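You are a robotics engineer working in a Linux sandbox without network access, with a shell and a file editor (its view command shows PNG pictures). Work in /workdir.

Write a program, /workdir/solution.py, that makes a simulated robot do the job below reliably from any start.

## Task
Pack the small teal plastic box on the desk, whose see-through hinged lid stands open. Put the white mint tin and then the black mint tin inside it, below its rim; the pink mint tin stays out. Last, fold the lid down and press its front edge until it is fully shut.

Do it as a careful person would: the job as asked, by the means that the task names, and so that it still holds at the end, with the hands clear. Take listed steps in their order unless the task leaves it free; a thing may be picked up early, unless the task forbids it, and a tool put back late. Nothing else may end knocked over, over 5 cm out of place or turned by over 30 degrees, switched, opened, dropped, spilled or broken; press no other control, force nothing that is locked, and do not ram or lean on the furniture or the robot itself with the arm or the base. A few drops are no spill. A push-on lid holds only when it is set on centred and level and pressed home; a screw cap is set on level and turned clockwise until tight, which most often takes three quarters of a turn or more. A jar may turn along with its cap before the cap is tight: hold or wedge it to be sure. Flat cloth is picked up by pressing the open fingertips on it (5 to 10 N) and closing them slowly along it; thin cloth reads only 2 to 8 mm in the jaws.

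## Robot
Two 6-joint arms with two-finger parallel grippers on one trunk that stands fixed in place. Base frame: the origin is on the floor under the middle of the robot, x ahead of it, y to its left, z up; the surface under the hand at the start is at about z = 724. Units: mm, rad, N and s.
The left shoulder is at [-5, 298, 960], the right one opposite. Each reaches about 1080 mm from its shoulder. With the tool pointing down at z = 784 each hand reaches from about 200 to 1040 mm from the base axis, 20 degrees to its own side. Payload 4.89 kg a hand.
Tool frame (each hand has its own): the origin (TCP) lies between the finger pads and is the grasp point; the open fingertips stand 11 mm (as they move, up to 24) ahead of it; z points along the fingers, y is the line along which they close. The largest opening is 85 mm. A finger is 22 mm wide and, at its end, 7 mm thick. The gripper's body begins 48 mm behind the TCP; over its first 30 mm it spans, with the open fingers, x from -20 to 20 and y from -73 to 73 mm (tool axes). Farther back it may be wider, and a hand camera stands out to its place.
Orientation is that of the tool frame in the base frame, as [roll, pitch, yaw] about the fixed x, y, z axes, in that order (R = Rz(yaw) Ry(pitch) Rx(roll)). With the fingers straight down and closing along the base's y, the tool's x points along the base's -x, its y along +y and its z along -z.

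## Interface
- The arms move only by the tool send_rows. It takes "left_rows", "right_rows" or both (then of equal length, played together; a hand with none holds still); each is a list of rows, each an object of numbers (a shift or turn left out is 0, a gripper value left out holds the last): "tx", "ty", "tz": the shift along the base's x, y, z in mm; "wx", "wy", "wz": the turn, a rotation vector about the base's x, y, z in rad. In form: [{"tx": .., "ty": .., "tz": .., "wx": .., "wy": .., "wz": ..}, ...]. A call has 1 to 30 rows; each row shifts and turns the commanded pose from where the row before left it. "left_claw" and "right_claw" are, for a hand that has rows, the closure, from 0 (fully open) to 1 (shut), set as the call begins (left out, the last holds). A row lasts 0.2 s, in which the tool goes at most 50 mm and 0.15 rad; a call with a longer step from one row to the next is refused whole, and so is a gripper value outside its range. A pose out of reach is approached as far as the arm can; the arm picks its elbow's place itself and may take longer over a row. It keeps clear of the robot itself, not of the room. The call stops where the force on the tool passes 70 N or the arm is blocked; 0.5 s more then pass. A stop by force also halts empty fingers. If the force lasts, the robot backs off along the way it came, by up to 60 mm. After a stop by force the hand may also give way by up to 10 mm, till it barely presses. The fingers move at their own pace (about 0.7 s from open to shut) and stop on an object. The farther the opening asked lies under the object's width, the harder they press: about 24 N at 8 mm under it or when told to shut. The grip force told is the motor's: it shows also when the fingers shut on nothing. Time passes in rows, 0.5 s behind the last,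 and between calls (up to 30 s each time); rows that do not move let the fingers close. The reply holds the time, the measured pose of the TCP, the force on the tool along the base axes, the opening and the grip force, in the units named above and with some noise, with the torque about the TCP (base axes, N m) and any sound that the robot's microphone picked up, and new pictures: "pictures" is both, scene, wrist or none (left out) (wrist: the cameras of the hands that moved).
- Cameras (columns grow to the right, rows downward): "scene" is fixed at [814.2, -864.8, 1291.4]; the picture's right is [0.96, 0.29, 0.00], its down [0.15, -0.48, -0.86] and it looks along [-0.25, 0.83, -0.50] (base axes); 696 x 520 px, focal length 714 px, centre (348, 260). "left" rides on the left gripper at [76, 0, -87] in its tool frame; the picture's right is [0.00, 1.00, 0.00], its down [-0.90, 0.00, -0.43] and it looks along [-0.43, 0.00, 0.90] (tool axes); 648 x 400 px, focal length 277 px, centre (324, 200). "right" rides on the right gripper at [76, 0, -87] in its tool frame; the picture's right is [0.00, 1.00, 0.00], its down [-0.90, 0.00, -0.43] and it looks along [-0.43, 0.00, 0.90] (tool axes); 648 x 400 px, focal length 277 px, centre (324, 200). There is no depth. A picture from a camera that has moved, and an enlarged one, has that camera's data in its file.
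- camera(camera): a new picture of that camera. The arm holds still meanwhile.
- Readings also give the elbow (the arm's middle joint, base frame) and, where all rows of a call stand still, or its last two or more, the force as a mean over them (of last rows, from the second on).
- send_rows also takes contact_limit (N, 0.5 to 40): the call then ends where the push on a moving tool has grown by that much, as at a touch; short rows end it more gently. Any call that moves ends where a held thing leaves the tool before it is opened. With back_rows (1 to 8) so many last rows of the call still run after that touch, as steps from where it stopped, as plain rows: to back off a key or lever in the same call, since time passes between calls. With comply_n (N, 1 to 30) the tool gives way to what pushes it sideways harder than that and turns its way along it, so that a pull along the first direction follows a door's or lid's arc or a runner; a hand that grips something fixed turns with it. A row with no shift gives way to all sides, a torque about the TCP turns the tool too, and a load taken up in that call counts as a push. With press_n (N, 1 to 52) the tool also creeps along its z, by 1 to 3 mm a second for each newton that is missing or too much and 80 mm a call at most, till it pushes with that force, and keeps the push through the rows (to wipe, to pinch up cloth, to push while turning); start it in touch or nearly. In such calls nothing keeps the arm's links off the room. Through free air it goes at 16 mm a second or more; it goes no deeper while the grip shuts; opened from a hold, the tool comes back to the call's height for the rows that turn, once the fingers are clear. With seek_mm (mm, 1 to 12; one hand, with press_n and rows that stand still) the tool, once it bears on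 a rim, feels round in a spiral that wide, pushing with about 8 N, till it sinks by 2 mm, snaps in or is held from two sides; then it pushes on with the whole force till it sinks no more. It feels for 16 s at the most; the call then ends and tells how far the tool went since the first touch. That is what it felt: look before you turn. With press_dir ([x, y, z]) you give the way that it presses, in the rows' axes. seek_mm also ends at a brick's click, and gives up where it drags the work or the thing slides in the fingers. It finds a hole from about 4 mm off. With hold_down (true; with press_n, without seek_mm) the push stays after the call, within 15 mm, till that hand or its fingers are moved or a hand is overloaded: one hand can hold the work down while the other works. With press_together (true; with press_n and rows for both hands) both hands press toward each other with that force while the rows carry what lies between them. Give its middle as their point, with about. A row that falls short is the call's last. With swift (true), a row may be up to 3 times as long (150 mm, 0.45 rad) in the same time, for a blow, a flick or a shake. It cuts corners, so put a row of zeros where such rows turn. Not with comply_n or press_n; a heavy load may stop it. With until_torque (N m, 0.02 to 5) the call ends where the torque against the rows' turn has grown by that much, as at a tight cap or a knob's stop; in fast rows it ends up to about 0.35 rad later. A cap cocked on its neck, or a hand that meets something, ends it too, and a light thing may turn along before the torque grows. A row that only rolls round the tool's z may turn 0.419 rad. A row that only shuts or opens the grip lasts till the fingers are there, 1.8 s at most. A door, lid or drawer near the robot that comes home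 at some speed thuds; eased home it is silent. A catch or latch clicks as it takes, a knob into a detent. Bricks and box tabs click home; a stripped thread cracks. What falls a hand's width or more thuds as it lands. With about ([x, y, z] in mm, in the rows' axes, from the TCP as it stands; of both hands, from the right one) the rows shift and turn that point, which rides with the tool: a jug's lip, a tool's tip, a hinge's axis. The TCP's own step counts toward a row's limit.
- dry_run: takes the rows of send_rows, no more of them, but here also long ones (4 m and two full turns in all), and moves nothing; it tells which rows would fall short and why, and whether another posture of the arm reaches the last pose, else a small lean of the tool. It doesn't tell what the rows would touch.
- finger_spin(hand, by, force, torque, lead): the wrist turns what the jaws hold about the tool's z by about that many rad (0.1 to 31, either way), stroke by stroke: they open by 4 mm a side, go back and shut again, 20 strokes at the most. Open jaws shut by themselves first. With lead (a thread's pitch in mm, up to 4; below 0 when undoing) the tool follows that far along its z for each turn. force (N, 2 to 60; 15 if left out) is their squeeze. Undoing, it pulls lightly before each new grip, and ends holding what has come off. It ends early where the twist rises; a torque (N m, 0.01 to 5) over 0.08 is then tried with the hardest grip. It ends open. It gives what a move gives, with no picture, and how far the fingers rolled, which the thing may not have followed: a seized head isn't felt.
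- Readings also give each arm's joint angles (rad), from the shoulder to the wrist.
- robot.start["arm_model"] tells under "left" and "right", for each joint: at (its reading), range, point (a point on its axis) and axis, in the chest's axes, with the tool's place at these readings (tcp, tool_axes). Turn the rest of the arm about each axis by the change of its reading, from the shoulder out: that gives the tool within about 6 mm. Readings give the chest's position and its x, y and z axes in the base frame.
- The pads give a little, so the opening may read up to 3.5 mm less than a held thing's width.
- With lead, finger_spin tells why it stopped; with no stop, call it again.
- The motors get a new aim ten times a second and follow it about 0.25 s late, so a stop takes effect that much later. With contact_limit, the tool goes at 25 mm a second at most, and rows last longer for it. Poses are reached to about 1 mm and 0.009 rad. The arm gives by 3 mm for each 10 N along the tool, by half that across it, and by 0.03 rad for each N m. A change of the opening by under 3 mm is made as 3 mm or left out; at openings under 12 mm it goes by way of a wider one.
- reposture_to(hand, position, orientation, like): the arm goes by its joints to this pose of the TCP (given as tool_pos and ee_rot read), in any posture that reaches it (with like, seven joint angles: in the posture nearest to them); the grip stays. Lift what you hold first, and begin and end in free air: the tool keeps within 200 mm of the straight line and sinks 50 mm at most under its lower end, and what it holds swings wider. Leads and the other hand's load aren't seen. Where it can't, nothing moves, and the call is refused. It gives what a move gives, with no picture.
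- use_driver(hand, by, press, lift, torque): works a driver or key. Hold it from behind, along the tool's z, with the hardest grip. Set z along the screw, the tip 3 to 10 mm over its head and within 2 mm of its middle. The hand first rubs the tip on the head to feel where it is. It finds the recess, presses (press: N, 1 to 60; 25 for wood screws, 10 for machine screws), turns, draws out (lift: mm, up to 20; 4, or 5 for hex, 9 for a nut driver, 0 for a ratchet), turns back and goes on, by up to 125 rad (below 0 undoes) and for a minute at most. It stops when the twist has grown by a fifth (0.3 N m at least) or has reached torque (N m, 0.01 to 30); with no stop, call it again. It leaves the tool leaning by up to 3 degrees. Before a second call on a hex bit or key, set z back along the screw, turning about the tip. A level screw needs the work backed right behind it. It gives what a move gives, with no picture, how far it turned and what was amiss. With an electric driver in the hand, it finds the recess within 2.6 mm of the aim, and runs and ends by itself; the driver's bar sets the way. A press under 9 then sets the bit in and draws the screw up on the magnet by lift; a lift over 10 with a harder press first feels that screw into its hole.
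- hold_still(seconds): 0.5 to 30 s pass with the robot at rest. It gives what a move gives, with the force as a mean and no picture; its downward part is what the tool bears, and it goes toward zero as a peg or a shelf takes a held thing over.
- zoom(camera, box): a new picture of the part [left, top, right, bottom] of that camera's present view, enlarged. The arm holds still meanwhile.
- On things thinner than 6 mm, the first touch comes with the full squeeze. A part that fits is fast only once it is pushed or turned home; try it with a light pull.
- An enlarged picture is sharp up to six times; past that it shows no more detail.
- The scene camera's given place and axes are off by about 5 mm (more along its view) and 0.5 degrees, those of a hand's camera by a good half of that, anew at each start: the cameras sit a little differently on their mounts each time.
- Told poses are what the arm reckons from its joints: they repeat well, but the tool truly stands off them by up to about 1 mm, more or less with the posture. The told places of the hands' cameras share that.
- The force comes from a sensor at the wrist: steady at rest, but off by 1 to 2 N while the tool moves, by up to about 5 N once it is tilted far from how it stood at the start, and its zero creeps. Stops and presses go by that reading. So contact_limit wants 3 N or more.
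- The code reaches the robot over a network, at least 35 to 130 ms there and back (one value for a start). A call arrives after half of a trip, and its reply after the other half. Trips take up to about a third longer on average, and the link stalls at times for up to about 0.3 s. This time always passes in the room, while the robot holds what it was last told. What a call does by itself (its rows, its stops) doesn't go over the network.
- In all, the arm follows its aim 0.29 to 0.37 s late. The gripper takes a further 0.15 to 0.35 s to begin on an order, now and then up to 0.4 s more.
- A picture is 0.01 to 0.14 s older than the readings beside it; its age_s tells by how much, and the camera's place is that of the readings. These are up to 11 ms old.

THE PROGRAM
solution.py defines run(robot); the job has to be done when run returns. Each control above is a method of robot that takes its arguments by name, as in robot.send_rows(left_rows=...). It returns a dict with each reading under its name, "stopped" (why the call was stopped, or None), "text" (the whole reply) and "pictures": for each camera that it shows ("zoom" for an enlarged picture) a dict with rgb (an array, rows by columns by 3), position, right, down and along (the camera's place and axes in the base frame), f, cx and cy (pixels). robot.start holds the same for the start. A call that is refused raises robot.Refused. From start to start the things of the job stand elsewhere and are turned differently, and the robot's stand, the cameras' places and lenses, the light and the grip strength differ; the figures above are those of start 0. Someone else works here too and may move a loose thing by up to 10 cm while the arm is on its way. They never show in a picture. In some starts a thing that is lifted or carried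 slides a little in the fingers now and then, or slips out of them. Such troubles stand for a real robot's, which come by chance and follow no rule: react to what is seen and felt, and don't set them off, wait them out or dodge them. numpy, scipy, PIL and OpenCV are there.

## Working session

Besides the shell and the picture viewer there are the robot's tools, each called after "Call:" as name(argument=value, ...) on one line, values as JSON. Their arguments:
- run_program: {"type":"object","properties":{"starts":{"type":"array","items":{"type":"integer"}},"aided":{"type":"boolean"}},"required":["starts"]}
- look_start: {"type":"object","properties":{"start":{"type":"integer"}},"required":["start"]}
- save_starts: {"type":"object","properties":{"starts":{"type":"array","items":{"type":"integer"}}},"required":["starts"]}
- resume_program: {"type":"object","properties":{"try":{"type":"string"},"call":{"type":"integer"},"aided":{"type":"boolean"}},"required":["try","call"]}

Start 0 reads:
clock: 0.0
left_tool_pos: [560.4, 3.4, 1044.1]
left_ee_rot: [-3.141, 0.0, 3.141]
left_wrist_force: [0.0, 0.0, 0.0]
left_torque: [0.0, 0.0, 0.0]
left_gripper_width: 85.2
left_grasp_force: 0.1
left_joint angles: [0.487, 0.365, 0.0, 1.388, 1.754, 1.571, 0.487]
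left_elbow: [190.9, 342.9, 1357.0]
right_tool_pos: [572.0, -486.1, 1055.1]
right_ee_rot: [-3.142, 0.0, 3.142]
right_wrist_force: [0.0, 0.0, 0.0]
right_torque: [0.0, 0.0, 0.0]
right_gripper_width: 85.2
right_grasp_force: 0.1
right_joint angles: [-0.391, 0.038, 0.0, 1.758, 1.796, 1.571, -0.391]
right_elbow: [78.2, -420.2, 1385.1]
chest position: [0.1, -0.1, 959.9]
chest axes: [[1.0, 0.0, 0.0], [0.0, 1.0, 0.0], [0.0, 0.0, 1.0]]
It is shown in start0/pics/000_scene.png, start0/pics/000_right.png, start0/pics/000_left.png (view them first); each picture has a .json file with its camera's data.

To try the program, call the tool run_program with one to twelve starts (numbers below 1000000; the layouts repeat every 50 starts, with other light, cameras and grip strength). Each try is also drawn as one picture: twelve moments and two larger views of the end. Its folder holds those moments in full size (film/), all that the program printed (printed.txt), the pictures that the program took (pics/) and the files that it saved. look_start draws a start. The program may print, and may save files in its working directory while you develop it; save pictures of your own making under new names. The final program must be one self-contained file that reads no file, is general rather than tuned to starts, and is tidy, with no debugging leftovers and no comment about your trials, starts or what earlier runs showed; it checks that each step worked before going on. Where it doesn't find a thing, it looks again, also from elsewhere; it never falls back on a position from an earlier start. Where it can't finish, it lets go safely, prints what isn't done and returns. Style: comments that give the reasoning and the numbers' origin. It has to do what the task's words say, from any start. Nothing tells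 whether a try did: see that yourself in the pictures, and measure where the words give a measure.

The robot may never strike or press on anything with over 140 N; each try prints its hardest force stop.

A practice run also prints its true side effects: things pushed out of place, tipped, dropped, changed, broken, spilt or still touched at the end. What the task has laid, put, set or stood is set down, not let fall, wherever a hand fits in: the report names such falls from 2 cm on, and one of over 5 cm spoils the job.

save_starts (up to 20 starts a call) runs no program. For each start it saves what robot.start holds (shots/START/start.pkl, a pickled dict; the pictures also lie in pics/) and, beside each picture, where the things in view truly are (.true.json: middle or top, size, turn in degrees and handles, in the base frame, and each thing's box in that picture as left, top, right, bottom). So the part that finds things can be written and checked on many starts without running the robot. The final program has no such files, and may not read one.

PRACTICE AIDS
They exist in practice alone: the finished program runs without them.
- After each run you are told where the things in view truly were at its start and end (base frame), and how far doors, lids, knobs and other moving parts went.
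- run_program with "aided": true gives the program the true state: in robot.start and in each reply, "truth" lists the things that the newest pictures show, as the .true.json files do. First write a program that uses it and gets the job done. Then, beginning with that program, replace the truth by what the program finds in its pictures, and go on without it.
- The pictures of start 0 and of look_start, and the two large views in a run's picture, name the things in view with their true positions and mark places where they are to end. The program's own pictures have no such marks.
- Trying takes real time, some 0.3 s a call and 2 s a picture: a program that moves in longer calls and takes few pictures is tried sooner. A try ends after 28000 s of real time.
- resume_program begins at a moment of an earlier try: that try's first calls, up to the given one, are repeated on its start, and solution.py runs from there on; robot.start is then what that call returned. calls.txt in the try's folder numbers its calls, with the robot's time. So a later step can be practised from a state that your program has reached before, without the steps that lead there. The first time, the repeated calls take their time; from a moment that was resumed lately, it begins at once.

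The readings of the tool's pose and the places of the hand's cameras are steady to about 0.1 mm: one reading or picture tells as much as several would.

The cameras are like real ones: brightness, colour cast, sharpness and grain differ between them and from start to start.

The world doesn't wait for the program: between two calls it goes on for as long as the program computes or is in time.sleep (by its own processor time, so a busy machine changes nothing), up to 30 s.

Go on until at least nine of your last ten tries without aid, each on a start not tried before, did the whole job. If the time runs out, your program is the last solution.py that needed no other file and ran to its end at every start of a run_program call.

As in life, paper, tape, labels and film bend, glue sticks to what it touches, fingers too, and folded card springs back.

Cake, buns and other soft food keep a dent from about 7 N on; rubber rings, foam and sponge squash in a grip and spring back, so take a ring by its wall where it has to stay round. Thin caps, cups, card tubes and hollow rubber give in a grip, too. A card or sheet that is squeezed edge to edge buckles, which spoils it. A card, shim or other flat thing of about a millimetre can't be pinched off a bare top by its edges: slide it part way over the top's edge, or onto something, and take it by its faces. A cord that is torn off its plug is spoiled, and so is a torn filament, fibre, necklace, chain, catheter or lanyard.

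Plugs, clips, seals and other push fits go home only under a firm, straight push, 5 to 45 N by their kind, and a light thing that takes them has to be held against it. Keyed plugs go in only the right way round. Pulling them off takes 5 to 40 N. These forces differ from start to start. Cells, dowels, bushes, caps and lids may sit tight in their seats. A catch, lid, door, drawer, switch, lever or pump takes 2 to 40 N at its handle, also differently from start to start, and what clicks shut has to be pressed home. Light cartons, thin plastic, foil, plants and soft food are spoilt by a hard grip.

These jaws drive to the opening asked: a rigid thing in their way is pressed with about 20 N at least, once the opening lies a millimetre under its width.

```bash
cd /workdir; ls -laR . | head -50; cat start0/pics/*.json; nproc; python3 -V
```

```text
.:
total 16
drwxr-xr-x  4 agent agent 4096 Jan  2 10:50 .
drwxr-xr-x 22 root  root  4096 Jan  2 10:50 ..
drwxr-xr-x  2 agent agent 4096 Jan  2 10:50 pics
drwxr-xr-x  3 agent agent 4096 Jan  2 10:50 start0

./pics:
total 8
drwxr-xr-x 2 agent agent 4096 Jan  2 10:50 .
drwxr-xr-x 4 agent agent 4096 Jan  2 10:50 ..

./start0:
total 12
drwxr-xr-x 3 agent agent 4096 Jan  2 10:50 .
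drwxr-xr-x 4 agent agent 4096 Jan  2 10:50 ..
drwxr-xr-x 2 agent agent 4096 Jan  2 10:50 pics

./start0/pics:
total 1200
drwxr-xr-x 2 agent agent   4096 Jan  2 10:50 .
drwxr-xr-x 3 agent agent   4096 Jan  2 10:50 ..
-rw-r--r-- 1 agent agent    192 Jan  1  1970 000_left.json
-rw-r--r-- 1 agent agent 326944 Jan  1  1970 000_left.png
-rw-r--r-- 1 agent agent    195 Jan  1  1970 000_right.json
-rw-r--r-- 1 agent agent 410444 Jan  1  1970 000_right.png
-rw-r--r-- 1 agent agent    195 Jan  1  1970 000_scene.json
-rw-r--r-- 1 agent agent 466744 Jan  1  1970 000_scene.png
{"position": [483.7, 3.6, 1130.8], "right": [-0.0014, 1.0, -0.0004], "down": [0.9028, 0.0014, 0.4302], "along": [0.4302, 0.0003, -0.9028], "f": 277.1, "cx": 324.0, "cy": 200.0, "age_s": 0.022}{"position": [496.1, -486.0, 1143.1], "right": [-0.0009, 1.0, -0.0003], "down": [0.9027, 0.0009, 0.4302], "along": [0.4302, 0.0001, -0.9027], "f": 277.1, "cx": 324.0, "cy": 200.0, "age_s": 0.028}{"position": [814.2, -864.8, 1291.4], "right": [0.9567, 0.2912, 0.0], "down": [0.1464, -0.481, -0.8644], "along": [-0.2517, 0.8269, -0.5028], "f": 714.3, "cx": 348.0, "cy": 260.0, "age_s": 0.072}2
Python 3.13.15
```

View /workdir/start0/pics/000_scene.png

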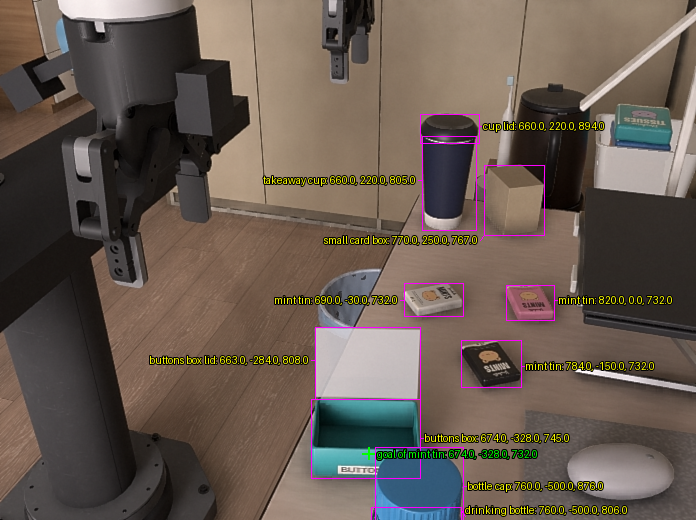

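View /workdir/start0/pics/000_left.png

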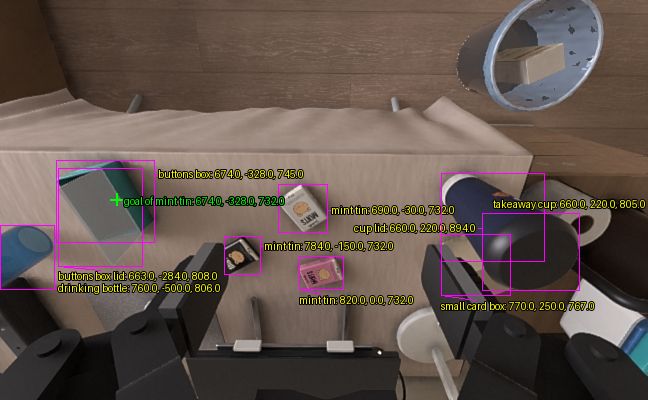

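View /workdir/start0/pics/000_right.png

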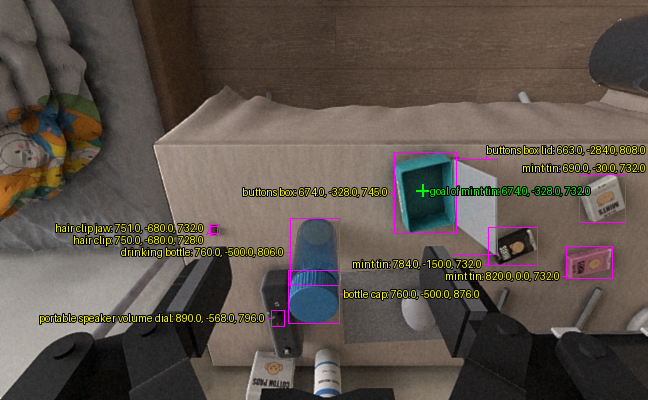

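Call:
save_starts(starts=[0,1,2,3,4,5,6,7,8,9,10,11,12,13,14,15,16,17,18,19])

```text
shots/0: start.pkl, pics/000_scene.true.json, pics/000_right.true.json, pics/000_left.true.json
shots/1: start.pkl, pics/000_scene.true.json, pics/000_right.true.json, pics/000_left.true.json
shots/2: start.pkl, pics/000_scene.true.json, pics/000_right.true.json, pics/000_left.true.json
shots/3: start.pkl, pics/000_scene.true.json, pics/000_right.true.json, pics/000_left.true.json
shots/4: start.pkl, pics/000_scene.true.json, pics/000_right.true.json, pics/000_left.true.json
shots/5: start.pkl, pics/000_scene.true.json, pics/000_right.true.json, pics/000_left.true.json
shots/6: start.pkl, pics/000_scene.true.json, pics/000_right.true.json, pics/000_left.true.json
shots/7: start.pkl, pics/000_scene.true.json, pics/000_right.true.json, pics/000_left.true.json
shots/8: start.pkl, pics/000_scene.true.json, pics/000_right.true.json, pics/000_left.true.json
shots/9: start.pkl, pics/000_scene.true.json, pics/000_right.true.json, pics/000_left.true.json
shots/10: start.pkl, pics/000_scene.true.json, pics/000_right.true.json, pics/000_left.true.json
shots/11: start.pkl, pics/000_scene.true.json, pics/000_right.true.json, pics/000_left.true.json
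shots/12: start.pkl, pics/000_scene.true.json, pics/000_right.true.json, pics/000_left.true.json
shots/13: start.pkl, pics/000_scene.true.json, pics/000_right.true.json, pics/000_left.true.json
shots/14: start.pkl, pics/000_scene.true.json, pics/000_right.true.json, pics/000_left.true.json
shots/15: start.pkl, pics/000_scene.true.json, pics/000_right.true.json, pics/000_left.true.json
shots/16: start.pkl, pics/000_scene.true.json, pics/000_right.true.json, pics/000_left.true.json
shots/17: start.pkl, pics/000_scene.true.json, pics/000_right.true.json, pics/000_left.true.json
shots/18: start.pkl, pics/000_scene.true.json, pics/000_right.true.json, pics/000_left.true.json
shots/19: start.pkl, pics/000_scene.true.json, pics/000_right.true.json, pics/000_left.true.json
```

```bash
cd /workdir; ls -R shots/0; cat shots/0/pics/000_scene.true.json; echo; cat shots/0/pics/000_right.true.json; python3 -c "
import pickle
s=pickle.load(open('shots/0/start.pkl','rb'))
for k,v in s.items():
    if k=='pictures':
        for c,p in v.items(): print(c,{a:(b if a!='rgb' else b.shape) for a,b in p.items()})
    else: print(k,repr(v))
"
```

```text
shots/0:
pics
start.pkl

shots/0/pics:
000_left.json
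000_left.png
000_left.true.json
000_right.json
000_right.png
000_right.true.json
000_scene.json
000_scene.png
000_scene.true.json
{"time_s": 0.0, "things": [{"name": "mint tin", "centre": [690.0, -30.0, 732.0], "size": [50.0, 70.0, 14.0], "yaw": -54.0, "tilt": 0, "foot_top_z": [725.0, 739.0], "box": [404, 283, 463, 316]}, {"name": "buttons box", "centre": [674.0, -328.0, 745.0], "size": [110.0, 75.0, 40.0], "yaw": 14.0, "tilt": 0, "foot_top_z": [725.0, 765.0], "box": [311, 399, 420, 478]}, {"name": "mint tin", "centre": [784.0, -150.0, 732.0], "size": [50.0, 70.0, 14.0], "yaw": -148.0, "tilt": 0, "foot_top_z": [725.0, 739.0], "box": [461, 340, 521, 387]}, {"name": "buttons box lid", "centre": [663.0, -284.0, 808.0], "handles": [[661.0, -278.0, 849.0]], "moves": "turns", "axis": [-0.97, -0.25, 0.0], "pivot": [665.0, -292.0, 767.0], "now": 100.0, "shut_open": [0.0, 110.0], "box": [315, 327, 420, 399]}, {"name": "bottle cap", "centre": [760.0, -500.0, 876.0], "size": [62.0, 62.0, 30.0], "yaw": 180.0, "tilt": 0, "foot_top_z": [861.0, 891.0], "box": [375, 447, 463, 520]}, {"name": "cup lid", "centre": [660.0, 220.0, 894.0], "size": [92.0, 92.0, 18.0], "yaw": 180.0, "tilt": 0, "foot_top_z": [885.0, 903.0], "box": [420, 114, 479, 143]}, {"name": "drinking bottle", "centre": [760.0, -500.0, 806.0], "size": [68.0, 68.0, 163.0], "yaw": 180.0, "tilt": 0, "foot_top_z": [725.0, 888.0], "box": [371, 507, 461, 520]}, {"name": "takeaway cup", "centre": [660.0, 220.0, 805.0], "size": [86.0, 84.0, 160.0], "yaw": 180.0, "tilt": 0, "foot_top_z": [725.0, 885.0], "box": [422, 136, 476, 230]}, {"name": "mint tin", "centre": [820.0, 0.0, 732.0], "size": [50.0, 70.0, 14.0], "yaw": -160.0, "tilt": 0, "foot_top_z": [725.0, 739.0], "box": [506, 285, 554, 320]}, {"name": "hair clip jaw", "centre": [751.0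, -680.0, 732.0], "moves": "turns", "axis": [0.0, -1.0, 0.0], "pivot": [748.0, -680.0, 730.0], "now": -0.0, "shut_open": [0.0, 30.0]}, {"name": "portable speaker volume dial", "centre": [890.0, -568.0, 796.0], "handles": [[890.0, -568.0, 800.0]], "moves": "turns", "axis": [0.0, 0.0, -1.0], "pivot": [890.0, -568.0, 783.0], "now": 0.0, "shut_open": [0.0, 180.0]}, {"name": "hair clip", "centre": [750.0, -680.0, 728.0], "size": [18.0, 12.0, 7.0], "yaw": 180.0, "tilt": 0, "foot_top_z": [725.0, 731.0]}, {"name": "small card box", "centre": [770.0, 250.0, 767.0], "size": [60.0, 85.0, 85.0], "yaw": -150.0, "tilt": 0, "foot_top_z": [725.0, 810.0], "box": [484, 165, 544, 235]}]}
{"time_s": 0.0, "things": [{"name": "mint tin", "centre": [690.0, -30.0, 732.0], "size": [50.0, 70.0, 14.0], "yaw": -54.0, "tilt": 0, "foot_top_z": [725.0, 739.0], "box": [579, 174, 625, 222]}, {"name": "buttons box", "centre": [674.0, -328.0, 745.0], "size": [110.0, 75.0, 40.0], "yaw": 14.0, "tilt": 0, "foot_top_z": [725.0, 765.0], "box": [394, 152, 456, 233]}, {"name": "mint tin", "centre": [784.0, -150.0, 732.0], "size": [50.0, 70.0, 14.0], "yaw": -148.0, "tilt": 0, "foot_top_z": [725.0, 739.0], "box": [488, 227, 537, 265]}, {"name": "buttons box lid", "centre": [663.0, -284.0, 808.0], "handles": [[661.0, -278.0, 849.0]], "moves": "turns", "axis": [-0.97, -0.25, 0.0], "pivot": [665.0, -292.0, 767.0], "now": 100.0, "shut_open": [0.0, 110.0], "box": [453, 159, 497, 254]}, {"name": "bottle cap", "centre": [760.0, -500.0, 876.0], "size": [62.0, 62.0, 30.0], "yaw": 180.0, "tilt": 0, "foot_top_z": [861.0, 891.0], "box": [288, 270, 339, 323]}, {"name": "cup lid", "centre": [660.0, 220.0, 894.0], "size": [92.0, 92.0, 18.0], "yaw": 180.0, "tilt": 0, "foot_top_z": [885.0, 903.0]}, {"name": "drinking bottle", "centre":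 [760.0, -500.0, 806.0], "size": [68.0, 68.0, 163.0], "yaw": 180.0, "tilt": 0, "foot_top_z": [725.0, 888.0], "box": [290, 218, 339, 285]}, {"name": "takeaway cup", "centre": [660.0, 220.0, 805.0], "size": [86.0, 84.0, 160.0], "yaw": 180.0, "tilt": 0, "foot_top_z": [725.0, 885.0]}, {"name": "mint tin", "centre": [820.0, 0.0, 732.0], "size": [50.0, 70.0, 14.0], "yaw": -160.0, "tilt": 0, "foot_top_z": [725.0, 739.0], "box": [566, 246, 612, 278]}, {"name": "hair clip jaw", "centre": [751.0, -680.0, 732.0], "moves": "turns", "axis": [0.0, -1.0, 0.0], "pivot": [748.0, -680.0, 730.0], "now": -0.0, "shut_open": [0.0, 30.0], "box": [210, 226, 217, 235]}, {"name": "portable speaker volume dial", "centre": [890.0, -568.0, 796.0], "handles": [[890.0, -568.0, 800.0]], "moves": "turns", "axis": [0.0, 0.0, -1.0], "pivot": [890.0, -568.0, 783.0], "now": 0.0, "shut_open": [0.0, 180.0], "box": [271, 310, 284, 326]}, {"name": "hair clip", "centre": [750.0, -680.0, 728.0], "size": [18.0, 12.0, 7.0], "yaw": 180.0, "tilt": 0, "foot_top_z": [725.0, 731.0], "box": [210, 224, 219, 233]}, {"name": "small card box", "centre": [770.0, 250.0, 767.0], "size": [60.0, 85.0, 85.0], "yaw": -150.0, "tilt": 0, "foot_top_z": [725.0, 810.0]}]}stopped None
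text 'clock: 0.0\nleft_tool_pos: [560.4, 3.4, 1044.1]\nleft_ee_rot: [-3.141, 0.0, 3.141]\nleft_wrist_force: [0.0, 0.0, 0.0]\nleft_torque: [0.0, 0.0, 0.0]\nleft_gripper_width: 85.2\nleft_grasp_force: 0.1\nleft_joint angles: [0.487, 0.365, 0.0, 1.388, 1.754, 1.571, 0.487]\nleft_elbow: [190.9, 342.9, 1357.0]\nright_tool_pos: [572.0, -486.1, 1055.1]\nright_ee_rot: [-3.142, 0.0, 3.142]\nright_wrist_force: [0.0, 0.0, 0.0]\nright_torque: [0.0, 0.0, 0.0]\nright_gripper_width: 85.2\nright_grasp_force: 0.1\nright_joint angles: [-0.391, 0.038, 0.0, 1.758, 1.796, 1.571, -0.391]\nright_elbow: [78.2, -420.2, 1385.1]\nchest position: [0.1, -0.1, 959.9]\nchest axes: [[1.0, 0.0, 0.0], [0.0, 1.0, 0.0], [0.0, 0.0, 1.0]]'
clock 0.0
left_tool_pos [560.4, 3.4, 1044.1]
left_ee_rot [-3.141, 0.0, 3.141]
left_wrist_force [0.0, 0.0, 0.0]
left_torque [0.0, 0.0, 0.0]
left_gripper_width 85.2
left_grasp_force 0.1
left_joint angles [0.487, 0.365, 0.0, 1.388, 1.754, 1.571, 0.487]
left_elbow [190.9, 342.9, 1357.0]
right_tool_pos [572.0, -486.1, 1055.1]
right_ee_rot [-3.142, 0.0, 3.142]
right_wrist_force [0.0, 0.0, 0.0]
right_torque [0.0, 0.0, 0.0]
right_gripper_width 85.2
right_grasp_force 0.1
right_joint angles [-0.391, 0.038, 0.0, 1.758, 1.796, 1.571, -0.391]
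right_elbow [78.2, -420.2, 1385.1]
chest position [0.1, -0.1, 959.9]
chest axes [[1.0, 0.0, 0.0], [0.0, 1.0, 0.0], [0.0, 0.0, 1.0]]
scene {'position': array([ 814.2, -864.8, 1291.4]), 'right': array([0.9567, 0.2912, 0.    ]), 'down': array([ 0.1464, -0.481 , -0.8644]), 'along': array([-0.2517,  0.8269, -0.5028]), 'f': 714.3, 'cx': 348.0, 'cy': 260.0, 'age_s': 0.072, 'rgb': (520, 696, 3)}
right {'position': array([ 496.1, -486. , 1143.1]), 'right': array([-9.e-04,  1.e+00, -3.e-04]), 'down': array([9.027e-01, 9.000e-04, 4.302e-01]), 'along': array([ 4.302e-01,  1.000e-04, -9.027e-01]), 'f': 277.1, 'cx': 324.0, 'cy': 200.0, 'age_s': 0.028, 'rgb': (400, 648, 3)}
left {'position': array([ 483.7,    3.6, 1130.8]), 'right': array([-1.4e-03,  1.0e+00, -4.0e-04]), 'down': array([0.9028, 0.0014, 0.4302]), 'along': array([ 4.302e-01,  3.000e-04, -9.028e-01]), 'f': 277.1, 'cx': 324.0, 'cy': 200.0, 'age_s': 0.022, 'rgb': (400, 648, 3)}
arm_model {'left': {'at': [0.48677, 0.36477, 0.0, 1.38806, 1.75318, 1.5708, 0.48677], 'range': [[-2.96706, 2.96706], [-1.65806, 1.95477], [0.0, 0.0], [0.03491, 2.86234], [-1.15192, 4.76475], [-2.96706, 2.96706], [-3.05433, 3.05433]], 'point': [[60.0, 420.0, 0.0], [-4.5, 298.0, 0.0], [-4.5, 298.0, 0.0], [190.8, 342.9, 397.0], [531.5, 162.6, 326.0], [472.1, 50.3, 326.0], [560.5, 3.5, 226.0]], 'axis': [[0.0, 0.0, -1.0], [0.4677, 0.8839, 0.0], [0.0, 0.0, 0.0], [0.4677, 0.8839, 0.0], [-0.4677, -0.8839, 0.0], [0.8839, -0.4677, 0.0003], [-0.0002, 0.0002, 1.0]], 'slides': [False, False, False, False, False, False, False], 'tcp': [560.5, 3.5, 84.0], 'tool_axes': [[-1.0, -0.0001, -0.0002], [-0.0001, 1.0, -0.0002], [0.0002, -0.0002, -1.0]]}, 'right': {'at': [-0.39113, 0.03875, 0.0, 1.75702, 1.79559, 1.57045, -0.3906], 'range': [[-2.96706, 2.96706], [-1.65806, 1.95477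], [0.0, 0.0], [0.03491, 2.86234], [-1.15192, 4.76475], [-2.96706, 2.96706], [-3.05433, 3.05433]], 'point': [[60.0, -420.0, 0.0], [112.6, -292.4, 0.0], [112.6, -292.4, 0.0], [77.9, -419.8, 424.7], [431.2, -565.5, 337.3], [479.6, -448.1, 337.3], [572.0, -486.2, 237.3]], 'axis': [[0.0, 0.0, 1.0], [0.3812, 0.9245, 0.0], [0.0, 0.0, 0.0], [0.3812, 0.9245, 0.0], [-0.3812, -0.9245, 0.0], [-0.9245, 0.3812, 0.0], [0.0001, 0.0004, -1.0]], 'slides': [False, False, False, False, False, False, False], 'tcp': [572.0, -486.1, 95.2], 'tool_axes': [[-1.0, 0.0005, -0.0001], [0.0005, 1.0, 0.0004], [0.0001, 0.0004, -1.0]]}}
```

Call:
save_starts(starts=[20,21,22,23,24,25,26,27,28,29,30,31,32,33,34,35,36,37,38,39])

```text
shots/20: start.pkl, pics/000_scene.true.json, pics/000_right.true.json, pics/000_left.true.json
shots/21: start.pkl, pics/000_scene.true.json, pics/000_right.true.json, pics/000_left.true.json
shots/22: start.pkl, pics/000_scene.true.json, pics/000_right.true.json, pics/000_left.true.json
shots/23: start.pkl, pics/000_scene.true.json, pics/000_right.true.json, pics/000_left.true.json
shots/24: start.pkl, pics/000_scene.true.json, pics/000_right.true.json, pics/000_left.true.json
shots/25: start.pkl, pics/000_scene.true.json, pics/000_right.true.json, pics/000_left.true.json
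shots/26: start.pkl, pics/000_scene.true.json, pics/000_right.true.json, pics/000_left.true.json
shots/27: start.pkl, pics/000_scene.true.json, pics/000_right.true.json, pics/000_left.true.json
shots/28: start.pkl, pics/000_scene.true.json, pics/000_right.true.json, pics/000_left.true.json
shots/29: start.pkl, pics/000_scene.true.json, pics/000_right.true.json, pics/000_left.true.json
shots/30: start.pkl, pics/000_scene.true.json, pics/000_right.true.json, pics/000_left.true.json
shots/31: start.pkl, pics/000_scene.true.json, pics/000_right.true.json, pics/000_left.true.json
shots/32: start.pkl, pics/000_scene.true.json, pics/000_right.true.json, pics/000_left.true.json
shots/33: start.pkl, pics/000_scene.true.json, pics/000_right.true.json, pics/000_left.true.json
shots/34: start.pkl, pics/000_scene.true.json, pics/000_right.true.json, pics/000_left.true.json
shots/35: start.pkl, pics/000_scene.true.json, pics/000_right.true.json, pics/000_left.true.json
shots/36: start.pkl, pics/000_scene.true.json, pics/000_right.true.json, pics/000_left.true.json
shots/37: start.pkl, pics/000_scene.true.json, pics/000_right.true.json, pics/000_left.true.json
shots/38: start.pkl, pics/000_scene.true.json, pics/000_right.true.json, pics/000_left.true.json
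shots/39: start.pkl, pics/000_scene.true.json, pics/000_right.true.json, pics/000_left.true.json
```

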